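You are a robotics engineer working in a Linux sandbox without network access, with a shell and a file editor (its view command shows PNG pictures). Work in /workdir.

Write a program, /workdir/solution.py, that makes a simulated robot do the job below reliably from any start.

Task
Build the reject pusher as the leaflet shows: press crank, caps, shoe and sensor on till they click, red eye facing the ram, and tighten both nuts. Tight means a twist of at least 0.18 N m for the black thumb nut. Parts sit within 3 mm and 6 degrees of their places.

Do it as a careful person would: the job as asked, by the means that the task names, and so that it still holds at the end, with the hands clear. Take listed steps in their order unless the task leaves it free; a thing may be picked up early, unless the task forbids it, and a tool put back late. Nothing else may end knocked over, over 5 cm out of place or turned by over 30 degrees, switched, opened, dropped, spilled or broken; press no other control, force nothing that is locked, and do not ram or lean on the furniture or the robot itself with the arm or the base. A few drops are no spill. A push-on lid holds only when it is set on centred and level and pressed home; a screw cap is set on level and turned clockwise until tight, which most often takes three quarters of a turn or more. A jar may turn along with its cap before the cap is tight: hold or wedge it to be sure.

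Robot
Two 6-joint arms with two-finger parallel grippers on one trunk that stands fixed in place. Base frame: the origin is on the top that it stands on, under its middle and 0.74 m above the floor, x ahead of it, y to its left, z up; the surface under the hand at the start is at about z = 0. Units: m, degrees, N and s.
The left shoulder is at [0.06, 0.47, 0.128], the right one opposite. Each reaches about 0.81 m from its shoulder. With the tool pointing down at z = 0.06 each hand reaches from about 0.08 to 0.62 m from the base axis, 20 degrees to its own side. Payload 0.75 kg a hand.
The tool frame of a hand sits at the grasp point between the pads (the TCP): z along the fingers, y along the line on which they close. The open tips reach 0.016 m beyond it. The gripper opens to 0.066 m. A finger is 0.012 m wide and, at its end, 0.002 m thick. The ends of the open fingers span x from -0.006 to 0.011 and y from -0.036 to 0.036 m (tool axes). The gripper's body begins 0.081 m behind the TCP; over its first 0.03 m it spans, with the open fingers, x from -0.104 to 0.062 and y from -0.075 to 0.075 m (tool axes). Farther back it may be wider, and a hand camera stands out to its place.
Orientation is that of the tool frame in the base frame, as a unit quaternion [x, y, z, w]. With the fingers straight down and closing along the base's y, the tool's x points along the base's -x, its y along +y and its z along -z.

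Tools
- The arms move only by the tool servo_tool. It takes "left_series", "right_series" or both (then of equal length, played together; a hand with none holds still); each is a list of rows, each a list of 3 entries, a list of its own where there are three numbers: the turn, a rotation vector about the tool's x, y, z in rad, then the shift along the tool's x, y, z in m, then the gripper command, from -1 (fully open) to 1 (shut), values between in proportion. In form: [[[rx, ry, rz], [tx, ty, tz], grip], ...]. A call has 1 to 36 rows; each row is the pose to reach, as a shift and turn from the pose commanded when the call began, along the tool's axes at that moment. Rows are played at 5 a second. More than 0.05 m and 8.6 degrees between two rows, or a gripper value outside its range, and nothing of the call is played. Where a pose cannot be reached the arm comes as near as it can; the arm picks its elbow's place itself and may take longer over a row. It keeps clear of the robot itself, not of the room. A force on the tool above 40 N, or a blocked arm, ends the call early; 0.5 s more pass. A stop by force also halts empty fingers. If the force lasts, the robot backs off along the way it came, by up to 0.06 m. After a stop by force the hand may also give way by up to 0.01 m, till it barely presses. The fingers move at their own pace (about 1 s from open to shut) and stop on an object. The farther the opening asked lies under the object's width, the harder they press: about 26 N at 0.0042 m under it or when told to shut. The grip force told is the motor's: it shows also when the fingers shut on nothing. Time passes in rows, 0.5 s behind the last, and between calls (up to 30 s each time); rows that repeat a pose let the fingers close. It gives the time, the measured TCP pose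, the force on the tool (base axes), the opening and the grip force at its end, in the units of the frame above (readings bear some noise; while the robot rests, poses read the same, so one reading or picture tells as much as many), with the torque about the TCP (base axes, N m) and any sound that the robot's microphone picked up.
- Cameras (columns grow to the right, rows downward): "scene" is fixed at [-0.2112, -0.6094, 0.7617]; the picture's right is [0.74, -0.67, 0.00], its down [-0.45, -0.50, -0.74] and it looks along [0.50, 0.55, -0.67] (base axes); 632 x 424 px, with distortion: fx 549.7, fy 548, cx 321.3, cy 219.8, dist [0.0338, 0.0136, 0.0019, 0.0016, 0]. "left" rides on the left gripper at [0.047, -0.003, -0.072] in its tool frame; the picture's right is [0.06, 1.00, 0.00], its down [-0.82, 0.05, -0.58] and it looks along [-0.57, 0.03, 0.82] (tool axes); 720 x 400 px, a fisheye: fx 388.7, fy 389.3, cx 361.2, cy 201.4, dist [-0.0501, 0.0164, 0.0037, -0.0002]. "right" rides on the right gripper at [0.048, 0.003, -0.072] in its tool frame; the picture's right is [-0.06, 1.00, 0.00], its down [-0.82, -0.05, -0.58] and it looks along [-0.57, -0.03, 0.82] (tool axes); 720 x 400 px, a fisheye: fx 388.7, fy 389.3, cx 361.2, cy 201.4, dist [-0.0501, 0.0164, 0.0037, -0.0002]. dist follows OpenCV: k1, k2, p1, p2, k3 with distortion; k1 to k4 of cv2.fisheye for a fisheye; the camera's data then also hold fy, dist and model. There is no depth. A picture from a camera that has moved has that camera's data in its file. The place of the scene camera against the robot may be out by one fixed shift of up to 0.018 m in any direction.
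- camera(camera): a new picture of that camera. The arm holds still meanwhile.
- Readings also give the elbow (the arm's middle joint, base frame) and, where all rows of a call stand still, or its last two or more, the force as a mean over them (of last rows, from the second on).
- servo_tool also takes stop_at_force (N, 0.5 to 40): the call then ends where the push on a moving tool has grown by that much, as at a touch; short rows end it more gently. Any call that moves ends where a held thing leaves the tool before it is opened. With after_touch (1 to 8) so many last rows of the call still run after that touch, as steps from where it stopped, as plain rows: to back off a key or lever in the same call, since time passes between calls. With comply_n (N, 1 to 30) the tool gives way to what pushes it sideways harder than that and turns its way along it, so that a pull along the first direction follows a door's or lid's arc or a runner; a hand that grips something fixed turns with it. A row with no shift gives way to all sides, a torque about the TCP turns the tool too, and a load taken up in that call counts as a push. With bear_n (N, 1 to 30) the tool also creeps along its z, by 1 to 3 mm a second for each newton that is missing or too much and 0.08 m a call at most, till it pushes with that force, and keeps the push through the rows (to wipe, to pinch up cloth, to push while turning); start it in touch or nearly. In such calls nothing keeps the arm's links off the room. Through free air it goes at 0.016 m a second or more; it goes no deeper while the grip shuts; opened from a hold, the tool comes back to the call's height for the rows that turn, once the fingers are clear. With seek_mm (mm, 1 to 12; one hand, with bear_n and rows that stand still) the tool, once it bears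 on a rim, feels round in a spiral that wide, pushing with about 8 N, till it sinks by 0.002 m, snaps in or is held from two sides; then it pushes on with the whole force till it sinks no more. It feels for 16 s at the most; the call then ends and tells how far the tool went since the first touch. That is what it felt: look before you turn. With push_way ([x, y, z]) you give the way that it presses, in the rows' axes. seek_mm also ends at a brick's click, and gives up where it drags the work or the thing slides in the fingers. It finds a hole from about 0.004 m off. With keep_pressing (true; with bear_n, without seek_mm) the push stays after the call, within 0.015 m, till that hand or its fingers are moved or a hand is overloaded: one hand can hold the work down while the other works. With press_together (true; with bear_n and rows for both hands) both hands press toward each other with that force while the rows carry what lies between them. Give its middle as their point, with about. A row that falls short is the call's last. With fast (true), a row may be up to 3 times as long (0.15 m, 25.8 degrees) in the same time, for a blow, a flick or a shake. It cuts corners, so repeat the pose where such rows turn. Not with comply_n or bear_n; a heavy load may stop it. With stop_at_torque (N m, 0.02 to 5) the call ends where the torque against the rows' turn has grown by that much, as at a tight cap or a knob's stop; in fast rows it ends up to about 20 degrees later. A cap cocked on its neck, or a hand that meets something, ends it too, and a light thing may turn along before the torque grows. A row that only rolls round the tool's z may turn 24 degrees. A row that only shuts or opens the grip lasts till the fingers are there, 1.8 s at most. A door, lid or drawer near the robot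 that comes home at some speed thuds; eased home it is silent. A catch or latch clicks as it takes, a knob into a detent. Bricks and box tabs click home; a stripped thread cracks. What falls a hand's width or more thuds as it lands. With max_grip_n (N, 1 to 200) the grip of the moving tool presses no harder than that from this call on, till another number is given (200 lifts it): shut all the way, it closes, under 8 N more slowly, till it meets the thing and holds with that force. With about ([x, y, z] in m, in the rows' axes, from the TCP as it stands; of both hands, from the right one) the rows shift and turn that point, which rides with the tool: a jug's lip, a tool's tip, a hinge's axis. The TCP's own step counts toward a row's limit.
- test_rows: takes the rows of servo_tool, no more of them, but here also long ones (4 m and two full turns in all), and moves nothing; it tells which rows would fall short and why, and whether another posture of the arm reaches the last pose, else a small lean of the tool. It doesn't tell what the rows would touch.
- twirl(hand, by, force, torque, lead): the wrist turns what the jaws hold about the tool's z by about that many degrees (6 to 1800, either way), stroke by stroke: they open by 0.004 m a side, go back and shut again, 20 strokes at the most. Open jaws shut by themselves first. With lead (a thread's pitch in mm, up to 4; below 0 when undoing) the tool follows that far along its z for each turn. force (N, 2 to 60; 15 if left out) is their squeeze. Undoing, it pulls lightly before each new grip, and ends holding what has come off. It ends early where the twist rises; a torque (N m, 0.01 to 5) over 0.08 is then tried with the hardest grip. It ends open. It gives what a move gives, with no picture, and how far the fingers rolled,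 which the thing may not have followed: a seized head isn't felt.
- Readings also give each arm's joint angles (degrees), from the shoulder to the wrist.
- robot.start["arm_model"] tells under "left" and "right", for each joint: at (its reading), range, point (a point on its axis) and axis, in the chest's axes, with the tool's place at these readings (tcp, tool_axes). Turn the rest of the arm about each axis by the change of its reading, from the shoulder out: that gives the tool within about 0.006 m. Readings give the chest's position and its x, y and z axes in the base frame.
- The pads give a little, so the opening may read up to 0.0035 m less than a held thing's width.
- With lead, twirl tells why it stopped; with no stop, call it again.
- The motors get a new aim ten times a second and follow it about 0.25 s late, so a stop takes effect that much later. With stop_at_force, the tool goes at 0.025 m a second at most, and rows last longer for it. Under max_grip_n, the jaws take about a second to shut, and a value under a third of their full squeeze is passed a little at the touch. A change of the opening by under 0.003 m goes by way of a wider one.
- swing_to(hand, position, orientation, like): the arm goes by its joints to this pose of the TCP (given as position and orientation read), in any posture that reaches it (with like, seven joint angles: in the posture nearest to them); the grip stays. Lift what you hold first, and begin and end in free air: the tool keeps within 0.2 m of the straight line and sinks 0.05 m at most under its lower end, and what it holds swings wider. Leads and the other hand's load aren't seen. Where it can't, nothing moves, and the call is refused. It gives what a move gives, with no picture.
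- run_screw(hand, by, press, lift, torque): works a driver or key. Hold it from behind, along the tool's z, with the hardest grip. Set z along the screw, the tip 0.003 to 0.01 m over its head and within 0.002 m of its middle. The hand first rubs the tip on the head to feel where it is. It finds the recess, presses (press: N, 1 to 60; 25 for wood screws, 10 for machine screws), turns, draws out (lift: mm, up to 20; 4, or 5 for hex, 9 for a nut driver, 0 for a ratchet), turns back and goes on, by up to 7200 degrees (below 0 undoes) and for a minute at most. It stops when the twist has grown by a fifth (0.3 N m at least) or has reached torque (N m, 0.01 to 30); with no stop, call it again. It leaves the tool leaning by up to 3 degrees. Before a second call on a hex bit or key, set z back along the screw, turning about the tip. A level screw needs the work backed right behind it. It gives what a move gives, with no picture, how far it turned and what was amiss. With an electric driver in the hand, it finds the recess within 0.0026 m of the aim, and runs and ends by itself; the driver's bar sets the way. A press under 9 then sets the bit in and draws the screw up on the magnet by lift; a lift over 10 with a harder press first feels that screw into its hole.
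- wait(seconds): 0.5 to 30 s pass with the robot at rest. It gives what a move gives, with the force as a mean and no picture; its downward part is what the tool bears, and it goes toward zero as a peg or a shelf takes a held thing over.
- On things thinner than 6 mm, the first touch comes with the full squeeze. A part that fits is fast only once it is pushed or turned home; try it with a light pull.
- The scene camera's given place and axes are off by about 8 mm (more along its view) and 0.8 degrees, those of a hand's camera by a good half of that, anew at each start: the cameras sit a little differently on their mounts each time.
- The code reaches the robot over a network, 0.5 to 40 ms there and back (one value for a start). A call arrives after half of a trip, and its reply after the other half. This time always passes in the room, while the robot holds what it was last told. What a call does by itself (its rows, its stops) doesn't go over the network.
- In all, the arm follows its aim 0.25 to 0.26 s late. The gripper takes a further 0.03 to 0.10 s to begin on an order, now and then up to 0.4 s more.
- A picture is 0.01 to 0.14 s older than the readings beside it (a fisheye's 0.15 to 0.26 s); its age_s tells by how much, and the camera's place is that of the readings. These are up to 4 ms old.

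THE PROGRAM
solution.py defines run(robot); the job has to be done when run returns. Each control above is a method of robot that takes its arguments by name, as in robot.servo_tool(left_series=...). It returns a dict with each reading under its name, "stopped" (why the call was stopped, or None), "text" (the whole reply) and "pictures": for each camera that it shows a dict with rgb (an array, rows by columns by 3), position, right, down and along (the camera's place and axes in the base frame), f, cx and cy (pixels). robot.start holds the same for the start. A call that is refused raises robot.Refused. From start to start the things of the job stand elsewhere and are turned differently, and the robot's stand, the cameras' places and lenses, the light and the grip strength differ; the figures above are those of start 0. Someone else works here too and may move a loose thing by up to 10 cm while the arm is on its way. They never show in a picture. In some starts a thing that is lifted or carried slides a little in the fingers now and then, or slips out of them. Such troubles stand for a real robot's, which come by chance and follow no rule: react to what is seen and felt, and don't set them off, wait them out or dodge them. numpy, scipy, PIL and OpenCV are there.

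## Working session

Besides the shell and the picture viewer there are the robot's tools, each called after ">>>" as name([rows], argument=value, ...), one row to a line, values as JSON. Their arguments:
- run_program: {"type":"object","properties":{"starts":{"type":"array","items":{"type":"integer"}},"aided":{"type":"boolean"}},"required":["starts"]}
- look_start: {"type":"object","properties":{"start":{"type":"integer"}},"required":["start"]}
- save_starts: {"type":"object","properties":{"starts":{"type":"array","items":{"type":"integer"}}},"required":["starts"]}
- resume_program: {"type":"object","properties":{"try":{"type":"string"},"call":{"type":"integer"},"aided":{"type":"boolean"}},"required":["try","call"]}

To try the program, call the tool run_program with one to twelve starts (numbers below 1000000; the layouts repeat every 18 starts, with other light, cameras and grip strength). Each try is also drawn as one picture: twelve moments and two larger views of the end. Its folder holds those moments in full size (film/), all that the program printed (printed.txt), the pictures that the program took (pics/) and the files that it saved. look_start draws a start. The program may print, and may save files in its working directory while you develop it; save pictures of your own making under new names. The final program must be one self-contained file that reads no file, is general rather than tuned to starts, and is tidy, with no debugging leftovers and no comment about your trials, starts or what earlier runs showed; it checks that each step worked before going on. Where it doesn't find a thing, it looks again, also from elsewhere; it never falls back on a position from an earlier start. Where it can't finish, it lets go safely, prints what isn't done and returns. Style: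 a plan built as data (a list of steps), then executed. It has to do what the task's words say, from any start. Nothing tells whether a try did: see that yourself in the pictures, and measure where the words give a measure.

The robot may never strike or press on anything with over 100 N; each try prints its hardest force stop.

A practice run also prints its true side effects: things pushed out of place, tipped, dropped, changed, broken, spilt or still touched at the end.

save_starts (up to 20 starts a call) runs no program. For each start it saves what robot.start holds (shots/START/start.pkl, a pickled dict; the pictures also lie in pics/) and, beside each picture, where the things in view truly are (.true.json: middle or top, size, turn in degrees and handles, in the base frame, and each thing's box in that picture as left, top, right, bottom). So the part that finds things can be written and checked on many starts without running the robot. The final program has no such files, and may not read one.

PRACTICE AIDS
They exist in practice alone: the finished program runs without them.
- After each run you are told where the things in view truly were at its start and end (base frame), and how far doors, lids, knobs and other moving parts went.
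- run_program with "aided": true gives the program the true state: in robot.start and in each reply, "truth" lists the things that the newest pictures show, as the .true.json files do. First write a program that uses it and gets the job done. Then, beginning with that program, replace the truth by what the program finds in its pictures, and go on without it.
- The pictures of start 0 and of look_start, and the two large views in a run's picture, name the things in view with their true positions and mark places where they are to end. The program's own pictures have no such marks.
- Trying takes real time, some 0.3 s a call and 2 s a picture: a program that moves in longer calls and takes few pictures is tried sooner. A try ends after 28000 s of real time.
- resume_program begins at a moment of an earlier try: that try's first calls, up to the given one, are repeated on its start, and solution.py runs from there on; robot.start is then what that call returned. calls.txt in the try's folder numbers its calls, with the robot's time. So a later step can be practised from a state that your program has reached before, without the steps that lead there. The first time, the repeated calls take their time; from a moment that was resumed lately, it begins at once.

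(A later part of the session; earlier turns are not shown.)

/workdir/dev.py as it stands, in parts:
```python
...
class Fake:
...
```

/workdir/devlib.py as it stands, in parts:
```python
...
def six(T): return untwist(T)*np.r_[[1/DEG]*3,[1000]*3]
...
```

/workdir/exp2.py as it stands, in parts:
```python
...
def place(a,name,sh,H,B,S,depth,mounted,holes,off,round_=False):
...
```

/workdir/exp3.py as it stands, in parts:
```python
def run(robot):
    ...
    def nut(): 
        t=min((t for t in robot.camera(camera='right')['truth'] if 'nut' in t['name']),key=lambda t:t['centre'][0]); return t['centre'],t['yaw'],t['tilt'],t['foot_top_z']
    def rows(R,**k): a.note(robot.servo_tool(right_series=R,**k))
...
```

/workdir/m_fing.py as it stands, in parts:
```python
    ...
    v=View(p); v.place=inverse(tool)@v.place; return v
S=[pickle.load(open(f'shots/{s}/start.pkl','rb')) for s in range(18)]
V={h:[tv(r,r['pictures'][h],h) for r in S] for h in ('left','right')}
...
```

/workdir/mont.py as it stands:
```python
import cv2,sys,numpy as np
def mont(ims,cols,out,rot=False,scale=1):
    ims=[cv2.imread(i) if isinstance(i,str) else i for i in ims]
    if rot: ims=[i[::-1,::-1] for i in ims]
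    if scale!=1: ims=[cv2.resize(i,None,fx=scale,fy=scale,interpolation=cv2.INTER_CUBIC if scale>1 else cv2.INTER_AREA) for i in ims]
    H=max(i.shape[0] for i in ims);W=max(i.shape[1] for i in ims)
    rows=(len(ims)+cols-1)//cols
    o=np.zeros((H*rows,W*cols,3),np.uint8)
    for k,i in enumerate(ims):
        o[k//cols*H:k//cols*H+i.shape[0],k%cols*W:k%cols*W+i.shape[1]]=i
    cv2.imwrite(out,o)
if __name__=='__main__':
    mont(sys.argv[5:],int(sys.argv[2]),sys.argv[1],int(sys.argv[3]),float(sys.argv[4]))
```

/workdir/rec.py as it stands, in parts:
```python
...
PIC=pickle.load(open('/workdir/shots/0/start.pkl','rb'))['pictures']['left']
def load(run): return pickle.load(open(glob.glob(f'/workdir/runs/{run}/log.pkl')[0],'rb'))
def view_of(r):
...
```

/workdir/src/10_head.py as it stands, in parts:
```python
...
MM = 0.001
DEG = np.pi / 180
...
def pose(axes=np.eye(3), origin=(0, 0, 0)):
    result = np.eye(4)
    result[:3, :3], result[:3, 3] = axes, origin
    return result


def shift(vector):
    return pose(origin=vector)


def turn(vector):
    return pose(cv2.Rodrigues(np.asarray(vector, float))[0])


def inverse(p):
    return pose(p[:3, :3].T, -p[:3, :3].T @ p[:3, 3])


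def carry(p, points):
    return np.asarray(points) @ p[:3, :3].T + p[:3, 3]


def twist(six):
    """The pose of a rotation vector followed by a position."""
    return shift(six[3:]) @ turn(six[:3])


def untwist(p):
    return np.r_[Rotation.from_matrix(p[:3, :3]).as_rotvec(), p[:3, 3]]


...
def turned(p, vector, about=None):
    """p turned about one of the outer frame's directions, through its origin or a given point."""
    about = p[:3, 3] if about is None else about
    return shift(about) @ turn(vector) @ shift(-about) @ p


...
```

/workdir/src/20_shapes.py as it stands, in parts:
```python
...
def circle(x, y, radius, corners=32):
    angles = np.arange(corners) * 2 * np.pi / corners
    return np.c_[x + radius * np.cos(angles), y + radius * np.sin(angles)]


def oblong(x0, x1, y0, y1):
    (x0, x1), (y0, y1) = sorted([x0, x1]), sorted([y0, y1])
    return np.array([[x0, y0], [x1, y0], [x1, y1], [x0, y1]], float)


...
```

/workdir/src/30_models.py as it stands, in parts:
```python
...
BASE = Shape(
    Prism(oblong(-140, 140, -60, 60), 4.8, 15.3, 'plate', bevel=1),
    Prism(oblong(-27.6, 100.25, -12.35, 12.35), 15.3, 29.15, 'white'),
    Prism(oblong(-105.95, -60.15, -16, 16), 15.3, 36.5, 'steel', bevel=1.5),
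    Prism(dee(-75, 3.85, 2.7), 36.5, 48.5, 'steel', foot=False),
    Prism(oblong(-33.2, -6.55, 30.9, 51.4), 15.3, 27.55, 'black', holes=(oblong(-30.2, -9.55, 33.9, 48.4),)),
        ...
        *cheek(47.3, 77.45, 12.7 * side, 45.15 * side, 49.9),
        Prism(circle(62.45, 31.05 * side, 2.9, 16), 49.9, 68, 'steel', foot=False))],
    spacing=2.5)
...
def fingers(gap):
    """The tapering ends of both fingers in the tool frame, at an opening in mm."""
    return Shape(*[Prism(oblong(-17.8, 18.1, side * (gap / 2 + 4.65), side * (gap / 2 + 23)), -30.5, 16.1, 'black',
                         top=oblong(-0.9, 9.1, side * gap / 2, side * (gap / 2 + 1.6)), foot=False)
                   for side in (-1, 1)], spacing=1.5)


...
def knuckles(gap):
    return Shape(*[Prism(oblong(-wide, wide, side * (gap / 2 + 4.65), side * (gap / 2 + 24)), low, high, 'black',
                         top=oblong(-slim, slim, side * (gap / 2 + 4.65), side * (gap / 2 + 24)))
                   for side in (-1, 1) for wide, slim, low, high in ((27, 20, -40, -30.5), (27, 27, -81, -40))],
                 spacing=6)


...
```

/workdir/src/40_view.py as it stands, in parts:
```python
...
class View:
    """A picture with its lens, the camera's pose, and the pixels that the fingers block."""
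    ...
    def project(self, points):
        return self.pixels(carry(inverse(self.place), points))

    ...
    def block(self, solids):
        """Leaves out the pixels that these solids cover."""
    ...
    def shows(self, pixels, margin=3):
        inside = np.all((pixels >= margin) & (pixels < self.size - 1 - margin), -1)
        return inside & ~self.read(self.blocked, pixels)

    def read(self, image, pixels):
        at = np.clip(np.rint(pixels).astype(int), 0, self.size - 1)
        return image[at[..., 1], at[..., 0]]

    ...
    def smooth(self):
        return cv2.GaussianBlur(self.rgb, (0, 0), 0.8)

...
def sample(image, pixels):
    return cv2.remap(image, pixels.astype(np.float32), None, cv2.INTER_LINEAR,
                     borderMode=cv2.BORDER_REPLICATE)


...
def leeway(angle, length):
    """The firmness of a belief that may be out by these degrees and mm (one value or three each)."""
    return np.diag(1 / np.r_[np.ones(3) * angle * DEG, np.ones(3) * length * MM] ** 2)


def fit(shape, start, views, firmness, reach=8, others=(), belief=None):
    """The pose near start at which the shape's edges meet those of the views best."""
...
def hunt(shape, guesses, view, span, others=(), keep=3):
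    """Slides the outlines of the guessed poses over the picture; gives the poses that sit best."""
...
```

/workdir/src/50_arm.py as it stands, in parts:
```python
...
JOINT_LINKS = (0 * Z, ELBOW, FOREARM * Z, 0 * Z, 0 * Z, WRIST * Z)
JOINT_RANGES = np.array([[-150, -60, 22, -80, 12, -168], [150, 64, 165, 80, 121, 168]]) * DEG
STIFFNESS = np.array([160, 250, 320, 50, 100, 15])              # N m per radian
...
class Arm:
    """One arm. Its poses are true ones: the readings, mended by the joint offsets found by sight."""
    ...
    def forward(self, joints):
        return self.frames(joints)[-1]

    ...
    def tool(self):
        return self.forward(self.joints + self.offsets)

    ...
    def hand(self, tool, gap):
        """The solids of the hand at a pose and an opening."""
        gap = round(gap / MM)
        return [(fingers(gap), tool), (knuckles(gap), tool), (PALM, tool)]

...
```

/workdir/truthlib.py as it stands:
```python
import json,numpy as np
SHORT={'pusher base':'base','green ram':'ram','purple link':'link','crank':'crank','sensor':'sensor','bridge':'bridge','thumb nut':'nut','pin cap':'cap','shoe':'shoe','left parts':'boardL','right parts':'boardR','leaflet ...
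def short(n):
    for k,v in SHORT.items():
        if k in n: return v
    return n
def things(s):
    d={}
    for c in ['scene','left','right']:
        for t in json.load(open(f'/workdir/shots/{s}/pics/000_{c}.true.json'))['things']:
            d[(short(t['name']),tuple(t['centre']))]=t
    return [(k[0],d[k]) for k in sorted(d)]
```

>>> run_program(starts=[1,21,15,16,32], aided=true)

```text
start 1: the program ran to its end; ended at 244 s after 159 calls; force stops 0; side effects: none; picture: runs/016_start1/film.png
truly, at the start (base frame, m): pusher base with its motor middle [0.226, -0.003, 0.034], turned -87.0 degrees; green ram middle [0.118, 0.27, 0.023], turned 128.0 degrees; purple link middle [0.277, 0.243, 0.019], turned -98.0 degrees; white bridge middle [0.352, 0.022, 0.005], turned 143.0 degrees; pink crank disc middle [0.364, 0.269, 0.014], turned -120.0 degrees; yellow pin cap middle [0.175, -0.19, 0.015], turned 40.0 degrees; yellow pin cap middle [0.267, -0.414, 0.007], turned 20.0 degrees; black thumb nut middle [0.317, -0.414, 0.012], turned 5.0 degrees; black thumb nut middle [0.371, -0.215, 0.008], turned 83.0 degrees; pink pusher shoe middle [0.188, -0.367, 0.018], turned 134.0 degrees; blue sensor middle [0.229, 0.341, 0.024], turned -61.0 degrees; left parts board of the reject pusher middle [0.243, 0.295, 0.008], turned -98.0 degrees; leaflet middle [0.539, -0.084, 0.133], turned -97.0 degrees; right parts board of the reject pusher middle [0.252, -0.29, 0.004], turned -94.0 degrees
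truly, at the end (base frame, m): pusher base with its motor middle [0.226, -0.003, 0.034], turned -87.0 degrees; green ram middle [0.118, 0.27, 0.023], turned 128.0 degrees; purple link middle [0.277, 0.243, 0.019], turned -98.0 degrees; white bridge middle [0.352, 0.022, 0.005], turned 143.0 degrees; pink crank disc middle [0.364, 0.269, 0.014], turned -120.0 degrees; yellow pin cap middle [0.175, -0.19, 0.015], turned 40.0 degrees; yellow pin cap middle [0.267, -0.414, 0.007], turned 20.0 degrees; black thumb nut middle [0.317, -0.414, 0.012], turned 5.0 degrees; black thumb nut middle [0.371, -0.215, 0.008], turned 83.0 degrees; pink pusher shoe middle [0.188, -0.367, 0.018], turned 134.0 degrees; blue sensor middle [0.229, 0.341, 0.024], turned -61.0 degrees; right parts board of the reject pusher middle [0.252, -0.29, 0.004], turned -94.0 degrees; leaflet middle [0.539, -0.084, 0.133], turned -97.0 degrees; left parts board of the reject pusher middle [0.243, 0.295, 0.008], turned -98.0 degrees

start 21: the program ran to its end; ended at 244 s after 159 calls; force stops 0; side effects: none; picture: runs/016_start21/film.png
truly, at the start (base frame, m): pusher base with its motor middle [0.213, -0.016, 0.034], turned -90.0 degrees; green ram middle [0.085, 0.203, 0.024], turned -169.0 degrees; purple link middle [0.235, 0.222, 0.019], turned -98.0 degrees; white bridge middle [0.413, -0.346, 0.005], turned -142.0 degrees; pink crank disc middle [0.176, 0.333, 0.022], turned -86.0 degrees; yellow pin cap middle [0.074, -0.316, 0.007], turned 95.0 degrees; yellow pin cap middle [0.163, -0.343, 0.015], turned 83.0 degrees; black thumb nut middle [0.307, -0.188, 0.011], turned 156.0 degrees; black thumb nut middle [0.08, -0.269, 0.008], turned 114.0 degrees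; pink pusher shoe middle [0.219, -0.21, 0.018], turned 50.0 degrees; blue sensor middle [0.199, 0.205, 0.024], turned -107.0 degrees; leaflet middle [0.479, 0.066, 0.133], turned -78.0 degrees; left parts board of the reject pusher middle [0.202, 0.275, 0.008], turned -98.0 degrees; right parts board of the reject pusher middle [0.223, -0.301, 0.004], turned -90.0 degrees
truly, at the end (base frame, m): pusher base with its motor middle [0.213, -0.016, 0.034], turned -90.0 degrees; green ram middle [0.085, 0.203, 0.024], turned -169.0 degrees; purple link middle [0.235, 0.222, 0.019], turned -98.0 degrees; white bridge middle [0.413, -0.346, 0.005], turned -142.0 degrees; pink crank disc middle [0.176, 0.333, 0.022], turned -86.0 degrees; yellow pin cap middle [0.074, -0.316, 0.007], turned 95.0 degrees; yellow pin cap middle [0.163, -0.343, 0.015], turned 83.0 degrees; black thumb nut middle [0.307, -0.188, 0.011], turned 156.0 degrees; black thumb nut middle [0.08, -0.269, 0.008], turned 114.0 degrees; pink pusher shoe middle [0.219, -0.21, 0.018], turned 50.0 degrees; blue sensor middle [0.199, 0.205, 0.024], turned -107.0 degrees; right parts board of the reject pusher middle [0.223, -0.301, 0.004], turned -90.0 degrees; left parts board of the reject pusher middle [0.202, 0.275, 0.008], turned -98.0 degrees

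start 15: the program ran to its end; ended at 137 s after 70 calls; force stops 0; side effects: none; picture: runs/016_start15/film.png
truly, at the start (base frame, m): pusher base with its motor middle [0.263, -0.016, 0.034], turned -90.0 degrees; green ram middle [0.164, 0.14, 0.016], turned -2.0 degrees; purple link middle [0.304, 0.225, 0.019], turned -90.0 degrees; white bridge middle [0.31, -0.213, 0.013], turned 71.0 degrees; pink crank disc middle [0.024, 0.192, 0.014], turned -140.0 degrees; yellow pin cap middle [0.404, -0.366, 0.007], turned -131.0 degrees; yellow pin cap middle [0.166, -0.235, 0.01], turned -86.0 degrees; black thumb nut middle [0.302, -0.467, 0.008], turned 98.0 degrees; black thumb nut middle [0.058, -0.263, 0.008], turned 46.0 degrees; pink pusher shoe middle [0.231, -0.443, 0.01], turned 122.0 degrees; blue sensor middle [0.07, 0.264, 0.016], turned 3.0 degrees; left parts board of the reject pusher middle [0.263, 0.272, 0.008], turned -90.0 degrees; leaflet middle [0.524, -0.086, 0.133], turned -98.0 degrees; right parts board of the reject pusher middle [0.257, -0.305, 0.004], turned -93.0 degrees
truly, at the end (base frame, m): pusher base with its motor middle [0.263, -0.016, 0.034], turned -90.0 degrees; green ram middle [0.164, 0.14, 0.016], turned -2.0 degrees; purple link middle [0.304, 0.225, 0.019], turned -90.0 degrees; white bridge middle [0.31, -0.213, 0.013], turned 71.0 degrees; pink crank disc middle [0.024, 0.192, 0.014], turned -140.0 degrees; yellow pin cap middle [0.404, -0.366, 0.007], turned -131.0 degrees; yellow pin cap middle [0.166, -0.235, 0.01], turned -86.0 degrees; black thumb nut middle [0.302, -0.467, 0.008], turned 98.0 degrees; black thumb nut middle [0.058, -0.263, 0.008], turned 46.0 degrees;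 pink pusher shoe middle [0.231, -0.443, 0.01], turned 122.0 degrees; blue sensor middle [0.07, 0.264, 0.016], turned 3.0 degrees; right parts board of the reject pusher middle [0.257, -0.305, 0.004], turned -93.0 degrees; left parts board of the reject pusher middle [0.263, 0.272, 0.008], turned -90.0 degrees; leaflet middle [0.524, -0.086, 0.133], turned -98.0 degrees

start 16: the program ran to its end; ended at 239 s after 154 calls; force stops 0; side effects: none; picture: runs/016_start16/film.png
truly, at the start (base frame, m): pusher base with its motor middle [0.149, -0.014, 0.034], turned 79.0 degrees; green ram middle [0.034, 0.199, 0.018], turned 18.0 degrees; purple link middle [0.303, 0.216, 0.019], turned -90.0 degrees; white bridge middle [0.173, -0.227, 0.011], turned 180.0 degrees; pink crank disc middle [0.111, 0.333, 0.014], turned 95.0 degrees; yellow pin cap middle [0.368, -0.272, 0.007], turned 152.0 degrees; yellow pin cap middle [0.376, -0.161, 0.007], turned -66.0 degrees; black thumb nut middle [0.372, 0.021, 0.008], turned -118.0 degrees; black thumb nut middle [0.244, -0.459, 0.008], turned 82.0 degrees; pink pusher shoe middle [0.356, -0.365, 0.016], turned -78.0 degrees; blue sensor middle [0.219, 0.439, 0.016], turned 154.0 degrees; leaflet middle [0.507, -0.07, 0.133], turned -90.0 degrees; left parts board of the reject pusher middle [0.263, 0.264, 0.008], turned -90.0 degrees; right parts board of the reject pusher middle [0.263, -0.296, 0.004], turned -90.0 degrees
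truly, at the end (base frame, m): pusher base with its motor middle [0.149, -0.014, 0.034], turned 79.0 degrees; green ram middle [0.034, 0.199, 0.018], turned 18.0 degrees; purple link middle [0.303, 0.216, 0.019], turned -90.0 degrees; white bridge middle [0.173, -0.227, 0.011], turned 180.0 degrees; pink crank disc middle [0.111, 0.333, 0.014], turned 95.0 degrees; yellow pin cap middle [0.368, -0.272, 0.007], turned 152.0 degrees; yellow pin cap middle [0.376, -0.161, 0.007], turned -66.0 degrees; black thumb nut middle [0.372, 0.021, 0.008], turned -118.0 degrees; black thumb nut middle [0.244, -0.459, 0.008], turned 82.0 degrees; pink pusher shoe middle [0.356, -0.365, 0.016], turned -78.0 degrees; blue sensor middle [0.219, 0.439, 0.016], turned 154.0 degrees; right parts board of the reject pusher middle [0.263, -0.296, 0.004], turned -90.0 degrees; leaflet middle [0.507, -0.07, 0.133], turned -90.0 degrees; left parts board of the reject pusher middle [0.263, 0.264, 0.008], turned -90.0 degrees

start 32: the program ran to its end; ended at 137 s after 70 calls; force stops 0; side effects: none; picture: runs/016_start32/film.png
truly, at the start (base frame, m): pusher base with its motor middle [0.285, -0.019, 0.034], turned -78.0 degrees; purple link middle [0.303, 0.216, 0.019], turned -90.0 degrees; white bridge middle [0.18, -0.232, 0.013], turned 59.0 degrees; pink crank disc middle [0.137, 0.186, 0.014], turned -110.0 degrees; yellow pin cap middle [0.435, -0.33, 0.007], turned 29.0 degrees; yellow pin cap middle [0.194, -0.313, 0.015], turned -27.0 degrees; black thumb nut middle [0.076, -0.146, 0.008], turned -170.0 degrees; black thumb nut middle [0.323, -0.327, 0.016], turned 166.0 degrees; pink pusher shoe middle [0.268, -0.47, 0.01], turned -125.0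 degrees; blue sensor middle [0.29, 0.381, 0.016], turned -106.0 degrees; leaflet middle [0.529, 0.033, 0.133], turned -77.0 degrees; left parts board of the reject pusher middle [0.263, 0.264, 0.008], turned -90.0 degrees; right parts board of the reject pusher middle [0.263, -0.296, 0.004], turned -90.0 degrees
truly, at the end (base frame, m): pusher base with its motor middle [0.285, -0.019, 0.034], turned -78.0 degrees; green ram middle [0.051, 0.264, 0.018], turned -83.0 degrees; purple link middle [0.303, 0.216, 0.019], turned -90.0 degrees; white bridge middle [0.18, -0.232, 0.013], turned 59.0 degrees; pink crank disc middle [0.137, 0.186, 0.014], turned -110.0 degrees; yellow pin cap middle [0.435, -0.33, 0.007], turned 29.0 degrees; yellow pin cap middle [0.194, -0.313, 0.015], turned -27.0 degrees; black thumb nut middle [0.076, -0.146, 0.008], turned -170.0 degrees; black thumb nut middle [0.323, -0.327, 0.016], turned 166.0 degrees; pink pusher shoe middle [0.268, -0.47, 0.01], turned -125.0 degrees; blue sensor middle [0.29, 0.381, 0.016], turned -106.0 degrees; right parts board of the reject pusher middle [0.263, -0.296, 0.004], turned -90.0 degrees; left parts board of the reject pusher middle [0.263, 0.264, 0.008], turned -90.0 degrees; leaflet middle [0.529, 0.033, 0.133], turned -77.0 degrees
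```

```bash
cd /workdir; tail -n 5 runs/016_*/log.txt
```

```text
==> runs/016_start1/log.txt <==
-35 -27.0 [-34.85 -26.49  99.99   0.09 107.01   0.2 ] 0.5464581646104746 ['the left upper arm leant on something, up to 5 N']
-60 -22.0 [-60.05 -21.77  99.99   0.   101.77  -0.05] 0.5663869619873323 ['the left upper arm leant on something, up to 22 N']
-90 -24.0 [-89.88 -23.    99.93  -0.08 103.96   0.26] 0.5872315006776623 ['the left upper arm leant on something, up to 28 N']
-115 -24.0 [-114.89  -23.11   99.89   -0.08  103.94    0.1 ] 0.5767918977670095 ['the left upper arm leant on something, up to 29 N']

==> runs/016_start15/log.txt <==

==> runs/016_start16/log.txt <==
-35 -25.0 [-34.95 -25.2  100.4    0.04 104.68   0.22] 0.5431725331330653 ['the left upper arm leant on something, up to 12 N']
-60 -21.0 [-60.09 -20.44  99.97  -0.03 100.97  -0.1 ] 0.5608054489407077 ['the left upper arm leant on something, up to 32 N', 'hardest press of base, trunk or arm so far: 32 N']
-90 -23.0 [-90.15 -22.32 100.15  -0.08 102.58  -0.09] 0.5839312639162098 ['the left upper arm leant on something, up to 28 N', 'hardest press of base, trunk or arm so far: 33 N']
-115 -23.0 [-115.18  -22.91   99.84   -0.06  102.98   -0.28] 0.5757074448122057 ['the left upper arm leant on something, up to 15 N', 'hardest press of base, trunk or arm so far: 33 N']

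==> runs/016_start21/log.txt <==
-35 -26.0 [-34.93 -26.08 100.05   0.   106.04  -0.13] 0.5455222405858275 ['the left upper arm leant on something, up to 14 N']
-60 -22.0 [-60.09 -21.94 100.     0.12 101.74  -0.06] 0.5671776570806468 ['the left upper arm leant on something, up to 24 N']
-90 -24.0 [-89.92 -23.73 100.02  -0.   103.55   0.08] 0.5907322853983092 ['the left upper arm leant on something, up to 28 N']
-115 -25.0 [-115.19  -23.92   99.87    0.18  104.75    0.01] 0.580045013687031 ['the left upper arm leant on something, up to 34 N', 'hardest press of base, trunk or arm so far: 34 N']

==> runs/016_start32/log.txt <==
```

```bash
cd /workdir
python - <<'E'
s=open('src/30_models.py').read()
for a,b in (('15.3','14'),('4.8, 14','3.5, 14'),('29.15','27.9'),('36.5','35.2'),('48.5','47.2'),('27.55','26.25'),('40.4','39.1'),('49.9, 68','48.6, 66.7'),('49.9','48.6')):
    s=s.replace(a,b)
open('src/30_models.py','w').write(s)
s=open('src/50_arm.py').read()
s=s.replace("[[-150, -60, 22, -80, 12, -168], [150, 64, 165, 80, 121, 168]]","[[-150, -18, 22, -80, 12, -168], [150, 64, 152, 80, 121, 168]]")
open('src/50_arm.py','w').write(s)
E
sed -n 7,27p src/30_models.py
cat > surv.py <<'E'
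from dev import *
from truthlib import short
RUNS=[f'014_start{s}' for s in (5,24,9,12,13,20,35)]+[f'016_start{s}' for s in (1,21,15,16,32)]
def rgb(f): return cv2.imread(f)[:,:,::-1]
def raw(run):
    R=pickle.load(open(f'runs/{run}/log.pkl','rb')); s=int(run.split('start')[1])
    F=[f for f in sorted(glob.glob(f'runs/{run}/pics/*.png'),key=lambda f:int(f.split('/')[-1].split('_')[0])) if '/000_' not in f]
    for r,f in zip(R,F): r['pic']['rgb']=rgb(f)
    T={}
    for r in R:
        for t in r['truth']:
            if not any(k[0]==short(t['name']) and norm(np.subtract(k[1],t['centre']))<.005 for k in T): T[(short(t['name']),tuple(t['centre']))]=t
    return pickle.load(open(f'shots/{s}/start.pkl','rb')),R,[(k[0],T[k]) for k in sorted(T)]
def tpose(t): return shift([*t['centre'][:2],t['foot_top_z'][0]])@turn(Z*t['yaw']*DEG)
E
python - <<'E'
import sys; sys.path.insert(0,'/workdir')
from surv import *
ims=[]
for run in ('014_start24','016_start21','014_start12'):
    st,R,T=raw(run); S=[r for r in R if r['side']=='right' and r['tag']=='survey']
    ims+=[r['pic']['rgb'][::-1,::-1,::-1] for r in (S[1:5] if run[2]=='4' else S[2:5]+S[8:9])]
mont(ims,4,'v/a.png',False,.58)
E
```

```text
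def cheek(x0, x1, y0, y1, high):
    """A white block beside the ram, with a lead-in on its inner side."""
    outline = oblong(x0, x1, y0, y1)
    return (Prism(outline, 14, high - 2.5, 'white', crown=False),
            Prism(outline, high - 2.5, high, 'white', top=oblong(x0, x1, y0 + np.sign(y0) * 1.8, y1), foot=False))


BASE = Shape(
    Prism(oblong(-140, 140, -60, 60), 3.5, 14, 'plate', bevel=1),
    Prism(oblong(-27.6, 100.25, -12.35, 12.35), 14, 27.9, 'white'),
    Prism(oblong(-105.95, -60.15, -16, 16), 14, 35.2, 'steel', bevel=1.5),
    Prism(dee(-75, 3.85, 2.7), 35.2, 47.2, 'steel', foot=False),
    Prism(oblong(-33.2, -6.55, 30.9, 51.4), 14, 26.25, 'black', holes=(oblong(-30.2, -9.55, 33.9, 48.4),)),
    *[prism for side in (-1, 1) for prism in (
        *cheek(-7.85, 8.25, 12.7 * side, 20.1 * side, 39.1),
        *cheek(47.3, 77.45, 12.7 * side, 45.15 * side, 48.6),
        Prism(circle(62.45, 31.05 * side, 2.9, 16), 48.6, 66.7, 'steel', foot=False))],
    spacing=2.5)
SENSOR = Shape(Prism(oblong(-10, 10, -7, 7), 0, 31.8, 'blue', bevel=1),
               Prism(circle(5, 0, 1.7, 12), 31.8, 32.8, 'yellow'), spacing=1)
CRANK = Shape(Prism(circle(0, 0, 30, 128), 0, 12, 'pink', holes=(dee(0, 4.1, 2.6),)),
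```

View /workdir/v/a.png

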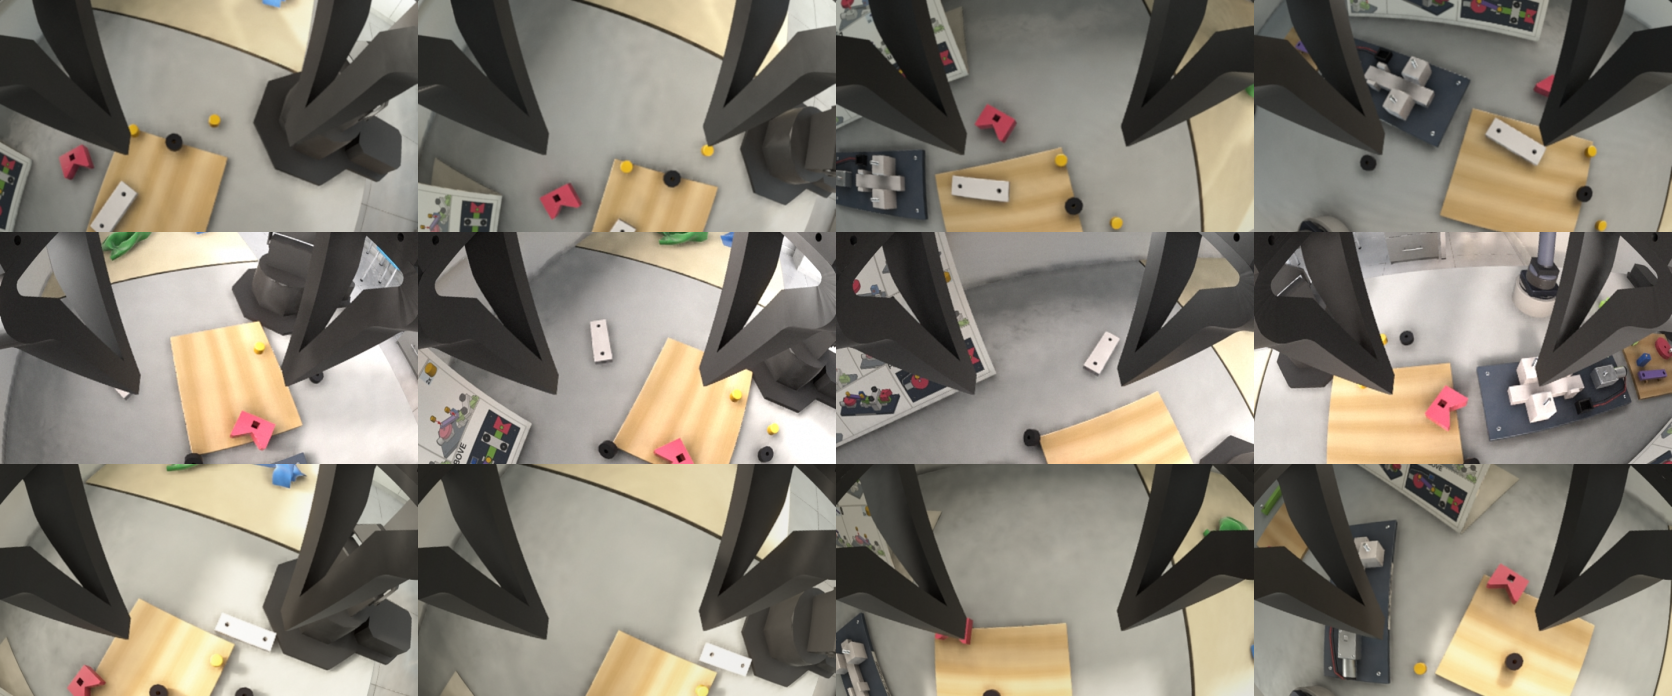

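```bash
cd /workdir; cat > t.py <<'E'
from surv import *
def handeye(a):
    pic=a.robot.start['pictures'][a.side]
    v=View(pic,a.mount); sh=fingers(66)
    f=max((fit(sh,g,[v],leeway(.35,4),8,belief=pose()) for g in hunt(sh,[shift(a.mount[:3,2]*d*MM) for d in range(-12,13,3)],v,45)),key=lambda f:f.score)
    a.mount=inverse(f.at)@a.mount
    c=v.smooth[(v.smooth.min(2)>60)&(v.smooth.max(2)<240)]; a.gains=1/np.median(c/c.mean(1,keepdims=True),0)
    return f
out={}
for run in RUNS:
    st,R,T=raw(run); arms={s:Arm(Fake(st),s) for s in ('left','right')}
    sc=[handeye(a).score for a in arms.values()]
    B=tpose(dict(T)['base']); D=[]; t0=time.time()
    for r in R:
        a=arms[r['side']]; tool=a.forward(r['joints']); v=View(r['pic'],tool@a.mount,a.gains); v.block(a.hand(tool,r['gap'])[:2])
        if v.shows(v.project(carry(B,BASE.points[::10]))).mean()<.45: continue
        c=hunt(BASE,[shift(Z*z)@turned(B,Z*x*DEG) for x in (-4,0,4) for z in (-.012,0,.012)],v,60,keep=2)
        f=max((fit(BASE,g,[v],leeway(5,20),8) for g in c),key=lambda f:f.score)
        D.append((r['side'],r['tag'],r['joints'],inverse(v.place)@f.at,f))
    print(run,np.array(sc),[a.gains for a in arms.values()],round(time.time()-t0),np.array([d[-1].score for d in D]))
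    out[run]=(D,{s:(a.mount,a.gains) for s,a in arms.items()},B)
pickle.dump(out,open('v/cal.pkl','wb'))
E
sed -i 's/^pickle.dump(out/out={k:([(*d[:4],(d[4].score,d[4].firmness)) for d in D],m,B) for k,(D,m,B) in out.items()}\npickle.dump(out/' t.py; python t.py
```

```text
014_start5 [0.85 0.91] [array([1.01, 0.99, 1.01], dtype=float32), array([0.99, 0.99, 1.02], dtype=float32)] 5 [0.56 0.58 0.63 0.66 0.66 0.75 0.71 0.68 0.67 0.68 0.65 0.66 0.69 0.68 0.71 0.75 0.67 0.71]
014_start24 [0.91 0.82] [array([0.99, 0.97, 1.03], dtype=float32), array([0.98, 0.98, 1.04], dtype=float32)] 6 [0.65 0.6  0.6  0.59 0.58 0.61 0.63 0.6  0.58 0.58 0.57 0.62 0.63 0.63 0.61 0.62 0.57 0.57 0.58]
014_start9 [0.92 0.85] [array([0.99, 0.98, 1.03], dtype=float32), array([0.98, 0.98, 1.05], dtype=float32)] 5 [0.7  0.55 0.61 0.69 0.65 0.7  0.67 0.67 0.71 0.57 0.61 0.62 0.61 0.73 0.72 0.68 0.64]
014_start12 [0.87 0.86] [array([0.99, 0.98, 1.03], dtype=float32), array([0.96, 0.98, 1.07], dtype=float32)] 4 [0.69 0.69 0.61 0.77 0.72 0.73 0.72 0.69 0.66 0.75 0.71 0.64 0.71 0.67 0.73 0.7  0.71 0.69]
014_start13 [0.88 0.76] [array([1.02, 0.99, 0.99], dtype=float32), array([1.01, 0.98, 1.01], dtype=float32)] 3 [0.65 0.54 0.62 0.55 0.59 0.68 0.64 0.73 0.61 0.7  0.66 0.61 0.65 0.62 0.7  0.71 0.61 0.67]
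014_start20 [0.88 0.84] [array([1.01, 0.98, 1.01], dtype=float32), array([1.  , 0.99, 1.01], dtype=float32)] 5 [0.59 0.67 0.59 0.63 0.61 0.67 0.73 0.67 0.71 0.55 0.6  0.65 0.68 0.63 0.68 0.65 0.71]
014_start35 [0.88 0.85] [array([0.99, 0.99, 1.02], dtype=float32), array([0.96, 0.98, 1.05], dtype=float32)] 5 [0.58 0.53 0.62 0.6  0.61 0.61 0.62 0.63 0.56 0.62 0.57 0.56 0.63 0.61 0.64 0.58 0.57 0.64]
016_start1 [0.86 0.83] [array([1.05, 0.98, 0.97], dtype=float32), array([1.07, 0.98, 0.95], dtype=float32)] 5 [0.52 0.54 0.57 0.57 0.62 0.49 0.68 0.69 0.66 0.61 0.78 0.66 0.54 0.53 0.53 0.57 0.61 0.66 0.61 0.65]
016_start21 [0.85 0.84] [array([0.98, 1.  , 1.02], dtype=float32), array([0.97, 1.  , 1.03], dtype=float32)] 4 [0.58 0.61 0.62 0.63 0.65 0.56 0.63 0.63 0.64 0.6  0.74 0.62 0.62 0.62 0.56 0.64 0.6  0.66 0.56 0.61]
016_start15 [0.93 0.87] [array([1.03, 0.99, 0.98], dtype=float32), array([1.05, 0.98, 0.96], dtype=float32)] 4 [0.69 0.66 0.62 0.67 0.68 0.78 0.68 0.61 0.64 0.67 0.61 0.6  0.67 0.68 0.61 0.7 ]
016_start16 [0.87 0.88] [array([0.98, 0.99, 1.03], dtype=float32), array([0.96, 0.99, 1.06], dtype=float32)] 5 [0.69 0.68 0.66 0.69 0.69 0.71 0.67 0.69 0.66 0.68 0.69 0.74 0.68 0.68 0.64 0.66 0.66 0.69 0.61 0.63]
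016_start32 [0.89 0.87] [array([1.05, 0.99, 0.96], dtype=float32), array([1.05, 0.99, 0.96], dtype=float32)] 4 [0.65 0.67 0.62 0.66 0.65 0.74 0.73 0.71 0.62 0.64 0.71 0.71 0.75 0.74 0.68 0.72]
```

```bash
cd /workdir; cat > t2.py <<'E'
from surv import *
out=pickle.load(open('v/cal.pkl','rb')); st=pickle.load(open('shots/0/start.pkl','rb'))
arms={s:Arm(Fake(st),s) for s in ('left','right')}
def solve(D,M,B,tags,ms):
    def model(x,d):
        k=12*(d[0]=='right'); o=x[3+k:15+k]
        return inverse(arms[d[0]].forward(d[2]+o[:6])@M[d[0]][0]@twist(o[6:]))@B@twist([0,0,*x[:3],0])
    U=[d for d in D if d[1] in tags]
    W=[np.linalg.cholesky(np.linalg.inv(np.linalg.inv(d[4][1]/9+leeway(9,50))+np.linalg.inv(leeway(.15,.5)))).T for d in U]
    sig=np.r_[1,1,1,np.tile(np.r_[[3*DEG]*6,[ms*.5*DEG]*3,[ms*1.5*MM]*3],2)]
    def res(x): return np.r_[np.ravel([w@untwist(inverse(d[3])@model(x,d)) for w,d in zip(W,U)]),x/sig]
    s=least_squares(res,np.zeros(27),loss='soft_l1',x_scale=np.minimum(sig,.03),ftol=1e-4)
    E=np.array([six(inverse(d[3])@model(s.x,d)) for d in D]); cal=np.array([d[1]=='cal' for d in D])
    return s.x,E,cal
for run,(D,M,B) in out.items():
    for tags,ms in ((('survey','cal'),.01),(('survey','cal'),1),(('survey',),1)):
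        x,E,cal=solve(D,M,B,tags,ms)
        print(run[9:].ljust(2),len(tags),ms,'B',(x[:3]*[1/DEG,1e3,1e3]).round(1),'rms cal',np.sqrt((E[cal]**2).mean(0)).round(1),'sv',np.sqrt((E[~cal]**2).mean(0)).round(1),*(['mount',(x[9:15]*np.r_[[1/DEG]*3,[1e3]*3]).round(1),(x[21:27]*np.r_[[1/DEG]*3,[1e3]*3]).round(1)] if ms==1 and len(tags)==2 else [(x[3:9]/DEG).round(1)]))
E
time python t2.py
```

```text
5  2 0.01 B [ 0.1 -4.8 -0.6] rms cal [0.3 0.4 0.2 0.6 0.8 0.3] sv [0.5 0.5 0.2 0.9 0.6 0.7] [-1.8  0.6 -0.2  6.7  1.2 -1. ]
5  2 1 B [ 0.2 -4.9 -0.8] rms cal [0.3 0.2 0.2 0.4 0.7 0.3] sv [0.6 0.4 0.2 0.7 0.4 0.6] mount [-0.  -0.1 -0.1  0.1  1.  -0.3] [-0.   0.1  0.   0.4  0.8  0.1]
5  1 1 B [ 0.2 -5.1 -0.9] rms cal [0.3 0.2 0.2 0.8 1.8 0.4] sv [0.5 0.4 0.1 0.6 0.4 0.6] [-2.1  0.6 -0.1  6.9  1.3 -1.2]
24 2 0.01 B [0.  0.2 8.7] rms cal [0.3 0.2 0.2 0.6 0.5 1.3] sv [0.5 0.4 0.1 0.6 1.2 1.1] [ 0.2 -0.5  0.3 -0.8 -2.8 -0.5]
24 2 1 B [0.  0.4 8.5] rms cal [0.3 0.3 0.2 0.4 0.3 1.3] sv [0.5 0.4 0.1 0.5 0.7 1.1] mount [-0.1 -0.  -0.1  0.2  0.7 -0.3] [-0.1 -0.   0.   0.   0.3  0.3]
24 1 1 B [-0.2  1.9  6. ] rms cal [0.5 0.2 0.2 1.4 0.7 2.9] sv [0.5 0.3 0.1 0.7 0.6 1.2] [-0.  -0.3  0.  -0.9 -2.5 -0.5]
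9  2 0.01 B [-0.2  4.2 -4.3] rms cal [0.4 0.2 0.2 0.5 0.6 0.2] sv [0.2 0.3 0.2 0.8 0.9 0.7] [ 1.1 -0.3 -0.1 -2.7 -1.   0.7]
9  2 1 B [-0.2  3.8 -3.7] rms cal [0.4 0.3 0.2 0.2 0.2 0.3] sv [0.2 0.3 0.2 0.6 0.7 0.6] mount [-0.2 -0.   0.  -0.   0.2 -0.5] [-0.1  0.  -0.1  0.6  0.1  0.4]
9  1 1 B [-0.3  3.6 -4.7] rms cal [0.5 0.3 0.3 1.5 0.8 1.6] sv [0.2 0.3 0.2 0.4 0.6 0.6] [ 1.2 -0.2 -0.1 -2.7 -1.1  1. ]
12 2 0.01 B [-0.1  2.7 -2.3] rms cal [0.2 0.1 0.1 0.4 0.6 0.2] sv [0.2 0.2 0.1 0.6 0.7 1.1] [-0.4  0.1 -0.3  0.9 -1.2  0.7]
12 2 1 B [-0.1  2.2 -1.7] rms cal [0.2 0.2 0.1 0.2 0.2 0.2] sv [0.1 0.2 0.1 0.3 0.4 1. ] mount [-0.1 -0.1 -0.   0.   0.3 -0. ] [-0.1  0.1  0.1  0.1  0.2  1. ]
12 1 1 B [-0.   2.9 -1.5] rms cal [0.4 0.4 0.1 0.5 0.6 0.5] sv [0.1 0.1 0.1 0.2 0.4 0.9] [-0.6  0.1 -0.3  1.1 -0.9  0.5]
13 2 0.01 B [-0.3 -0.3 -2.7] rms cal [0.8 0.5 0.1 0.6 0.5 0.2] sv [0.6 0.6 0.1 0.9 0.8 1.1] [ 0.4  0.1  0.3 -0.5  0.6  2.4]
13 2 1 B [-0.3 -0.4 -2.7] rms cal [0.6 0.3 0.1 0.2 0.4 0.2] sv [0.6 0.4 0.1 0.4 0.4 1. ] mount [-0.2 -0.3 -0.2  0.7  0.5 -1. ] [-0.   0.   0.1 -0.   0.8  0.1]
13 1 1 B [-0.4 -0.2 -4.8] rms cal [0.6 0.2 0.1 1.  1.7 1.1] sv [0.6 0.4 0.1 0.3 0.4 0.8] [-0.2  0.1  0.2 -0.1  1.   2. ]
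20 2 0.01 B [ 0.9 -1.2 -3.2] rms cal [0.8 0.3 0.1 0.6 0.7 0.3] sv [0.8 0.5 0.1 1.  1.1 0.7] [ 1.1  0.  -0.  -1.2  2.8  0.1]
20 2 1 B [ 0.9 -1.4 -3.5] rms cal [0.7 0.3 0.1 0.3 0.4 0.3] sv [0.8 0.4 0.1 0.5 0.4 0.5] mount [-0.   0.   0.   0.1  0.9 -0.1] [-0.2  0.3  0.1 -0.   0.5  0.1]
20 1 1 B [ 0.9 -1.6 -5.9] rms cal [0.7 0.2 0.1 1.2 2.3 1.1] sv [0.8 0.3 0.1 0.5 0.3 0.7] [ 0.6 -0.3  0.4 -1.2  2.9 -0.3]
35 2 0.01 B [-0.1 -2.6 -1.7] rms cal [0.8 0.4 0.1 0.5 0.6 0.2] sv [1.  0.5 0.1 0.9 0.8 0.6] [-0.6  0.4  0.1  3.   0.8 -0.9]
35 2 1 B [-0.1 -2.5 -2.1] rms cal [0.8 0.3 0.1 0.3 0.3 0.2] sv [1.  0.4 0.1 0.6 0.4 0.6] mount [-0.1 -0.1 -0.1  0.2  1.  -1.3] [-0.   0.  -0.   0.1  0.4  1. ]
35 1 1 B [ 0.1 -3.5 -4. ] rms cal [0.6 0.3 0.2 1.3 2.  1.1] sv [0.9 0.3 0.1 0.6 0.4 0.7] [-1.5  0.   0.5  3.5  1.1 -1.7]
1  2 0.01 B [ 0.6 -1.5  5.9] rms cal [0.7 0.2 0.1 0.5 0.5 0.4] sv [0.4 0.2 0.1 0.9 0.8 1.1] [ 0.5 -0.1  0.1  0.1 -0.8  2.9]
1  2 1 B [ 0.5 -1.4  4.4] rms cal [0.7 0.3 0.1 0.4 0.2 0.3] sv [0.3 0.2 0.1 0.7 0.3 1.1] mount [-0.1 -0.   0.   0.1  0.4 -0. ] [-0.1  0.1  0.   0.1 -0.1  0.2]
1  1 1 B [ 0.8 -0.8  2.3] rms cal [0.7 0.3 0.2 0.9 1.9 1.2] sv [0.3 0.3 0.1 0.5 0.3 0.8] [-0.3 -0.4  0.4  0.3 -0.8  2. ]
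21 2 0.01 B [-0.1 -0.3  5.5] rms cal [0.7 0.2 0.1 0.7 0.6 0.4] sv [0.4 0.2 0.1 0.9 1.  0.8] [-0.1  0.6 -0.7  1.1 -0.7  4.1]
21 2 1 B [-0.  -0.5  4.6] rms cal [0.7 0.2 0.1 0.3 0.4 0.2] sv [0.5 0.3 0.1 0.7 0.3 0.8] mount [-0.2 -0.1 -0.   0.5  0.4  0.1] [-0.1 -0.  -0.1  0.3  0.1  1.2]
21 1 1 B [ 0.4 -0.2  1.7] rms cal [0.5 0.4 0.3 1.  3.5 2.1] sv [0.2 0.3 0.1 0.4 0.2 0.6] [-1.3 -0.1  0.1  1.5 -0.8  2.5]
15 2 0.01 B [-0.1 -0.2  4.8] rms cal [0.3 0.2 0.1 0.6 0.4 0.3] sv [0.2 0.2 0.1 0.6 0.6 1. ] [ 1.  -0.1  0.2 -1.8 -0.8  7. ]
15 2 1 B [-0.2 -0.5  5.6] rms cal [0.2 0.2 0.1 0.4 0.1 0.3] sv [0.2 0.1 0.1 0.4 0.4 0.8] mount [-0.1  0.1  0.2 -0.2  0.3 -1. ] [-0.  -0.1 -0.1  0.3  0.3  0.4]
15 1 1 B [0.2 0.8 1.2] rms cal [0.4 0.3 0.2 1.  2.1 1.3] sv [0.2 0.1 0.1 0.3 0.3 0.5] [ 0.4 -0.3  0.5 -1.9 -0.8  6. ]
16 2 0.01 B [-0.8 -0.9 -6.6] rms cal [0.1 0.1 0.1 0.5 0.7 0.2] sv [0.3 0.1 0.1 0.9 0.8 0.8] [ 0.2 -0.5  0.2 -2.1 -2.9  5.4]
16 2 1 B [-0.9 -1.3 -5.8] rms cal [0.1 0.1 0.1 0.2 0.3 0.2] sv [0.3 0.1 0.1 0.3 0.4 0.5] mount [-0.1 -0.2 -0.   0.3  0.1  0.5] [-0.1  0.1 -0.   0.4  0.4 -0.1]
16 1 1 B [-0.9 -1.8 -5.9] rms cal [0.2 0.1 0.1 0.7 0.8 0.8] sv [0.2 0.1 0.1 0.2 0.3 0.4] [ 0.1 -0.4  0.1 -2.1 -2.9  5.4]
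32 2 0.01 B [-1.   5.2  3.7] rms cal [0.2 0.2 0.2 0.7 0.5 0.5] sv [0.2 0.1 0.2 0.7 0.7 1. ] [ 2.1 -0.1 -0.5 -6.4 -0.4 -0.5]
32 2 1 B [-1.2  5.2  4.7] rms cal [0.2 0.2 0.2 0.4 0.4 0.3] sv [0.3 0.1 0.2 0.8 0.5 1.1] mount [-0.   0.2  0.1  0.   0.3 -1.3] [-0.  -0.  -0.1  0.1  0.4 -0.1]
32 1 1 B [-0.9  3.6 -3.9] rms cal [0.3 0.2 0.3 1.4 1.3 2.6] sv [0.2 0.1 0.  0.2 0.5 0.5] [ 1.7 -0.8  0.3 -6.7 -0.5 -0.8]
real	0m48.889s
user	0m48.993s
sys	0m0.032s
```

```bash
cd /workdir; python - <<'E'
s=open('src/30_models.py').read()
s=s.replace("oblong(-17.8, 18.1, side * (gap / 2 + 4.65), side * (gap / 2 + 23)), -30.5, 16.1","oblong(-18.2, 17.7, side * (gap / 2 + 4.65), side * (gap / 2 + 23)), -30.8, 15.8").replace("oblong(-0.9, 9.1,","oblong(-1.3, 8.7,").replace("-40, -30.5","-40, -30.8")
open('src/30_models.py','w').write(s)
E
cat > t2.py <<'E'
from surv import *
out=pickle.load(open('v/cal.pkl','rb')); st=pickle.load(open('shots/0/start.pkl','rb'))
arms={s:Arm(Fake(st),s) for s in ('left','right')}
def solve(D,M,B):
    def model(x,d):
        k=6*(d[0]=='right'); o=x[k:6+k]
        return inverse(arms[d[0]].forward(d[2]+o[:6])@M[d[0]][0])@B
    W=[np.linalg.cholesky(np.linalg.inv(np.linalg.inv(d[4][1]/9+leeway(9,50))+np.linalg.inv(leeway(.15,.5)))).T for d in D]
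    def res(x): return np.r_[np.ravel([w@untwist(inverse(d[3])@model(x,d)) for w,d in zip(W,D)]),x/(3*DEG)]
    return least_squares(res,np.zeros(12),loss='soft_l1',x_scale=.03,ftol=1e-4).x
C={}
for run,(D,M,B) in out.items():
    x=solve(D,M,B); C[run]={'left':(x[:6],*M['left']),'right':(x[6:],*M['right'])}
pickle.dump(C,open('v/cal2.pkl','wb'))
E
python t2.py; cat >> surv.py <<'E'
def calibrated(run,use=1):
    st,R,T=raw(run); C=pickle.load(open('/workdir/v/cal2.pkl','rb'))[run]; arms={s:Arm(Fake(st),s) for s in C}; V=[]
    for s,a in arms.items(): a.offsets,a.mount,a.gains=C[s]; a.offsets=a.offsets*use
    for r in R:
        a=arms[r['side']]; tool=a.forward(r['joints']+a.offsets); v=View(r['pic'],tool@a.mount,a.gains); v.block(a.hand(tool,r['gap'])[:2]); v.side,v.tag,v.joints=r['side'],r['tag'],r['joints']; V.append(v)
    return arms,V,T
E
cat > t.py <<'E'
from surv import *
import warnings; warnings.simplefilter('ignore')
ims=[]
for run in ('014_start12','016_start15'):
    arms,V,T=calibrated(run)
    gx,gy=np.meshgrid(np.arange(.66,-.14,-.0015),np.arange(.62,-.62,-.0015),indexing='ij'); G=np.dstack([gx,gy,gx*0+.01]); L=[]
    for v in V:
        if v.tag!='survey': continue
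        p=v.project(G); c=sample(v.rgb,p); c[~(v.shows(p)&(norm(G-v.place[:3,3],axis=2)<.62))]=np.nan; L.append(c.astype(np.float16))
    m=np.nan_to_num(np.nanmean(np.array(L),0)).clip(0,255).astype(np.uint8)[:,:,::-1].copy()
    for x in np.arange(-.1,.7,.1):
        for y in np.arange(-.6,.7,.1): cv2.circle(m,(int((.62-y)/.0015),int((.66-x)/.0015)),2,(0,0,255),-1)
    ims.append(m)
mont(ims,2,'v/a.png')
E
python t.py
```

```text
(no output)
```

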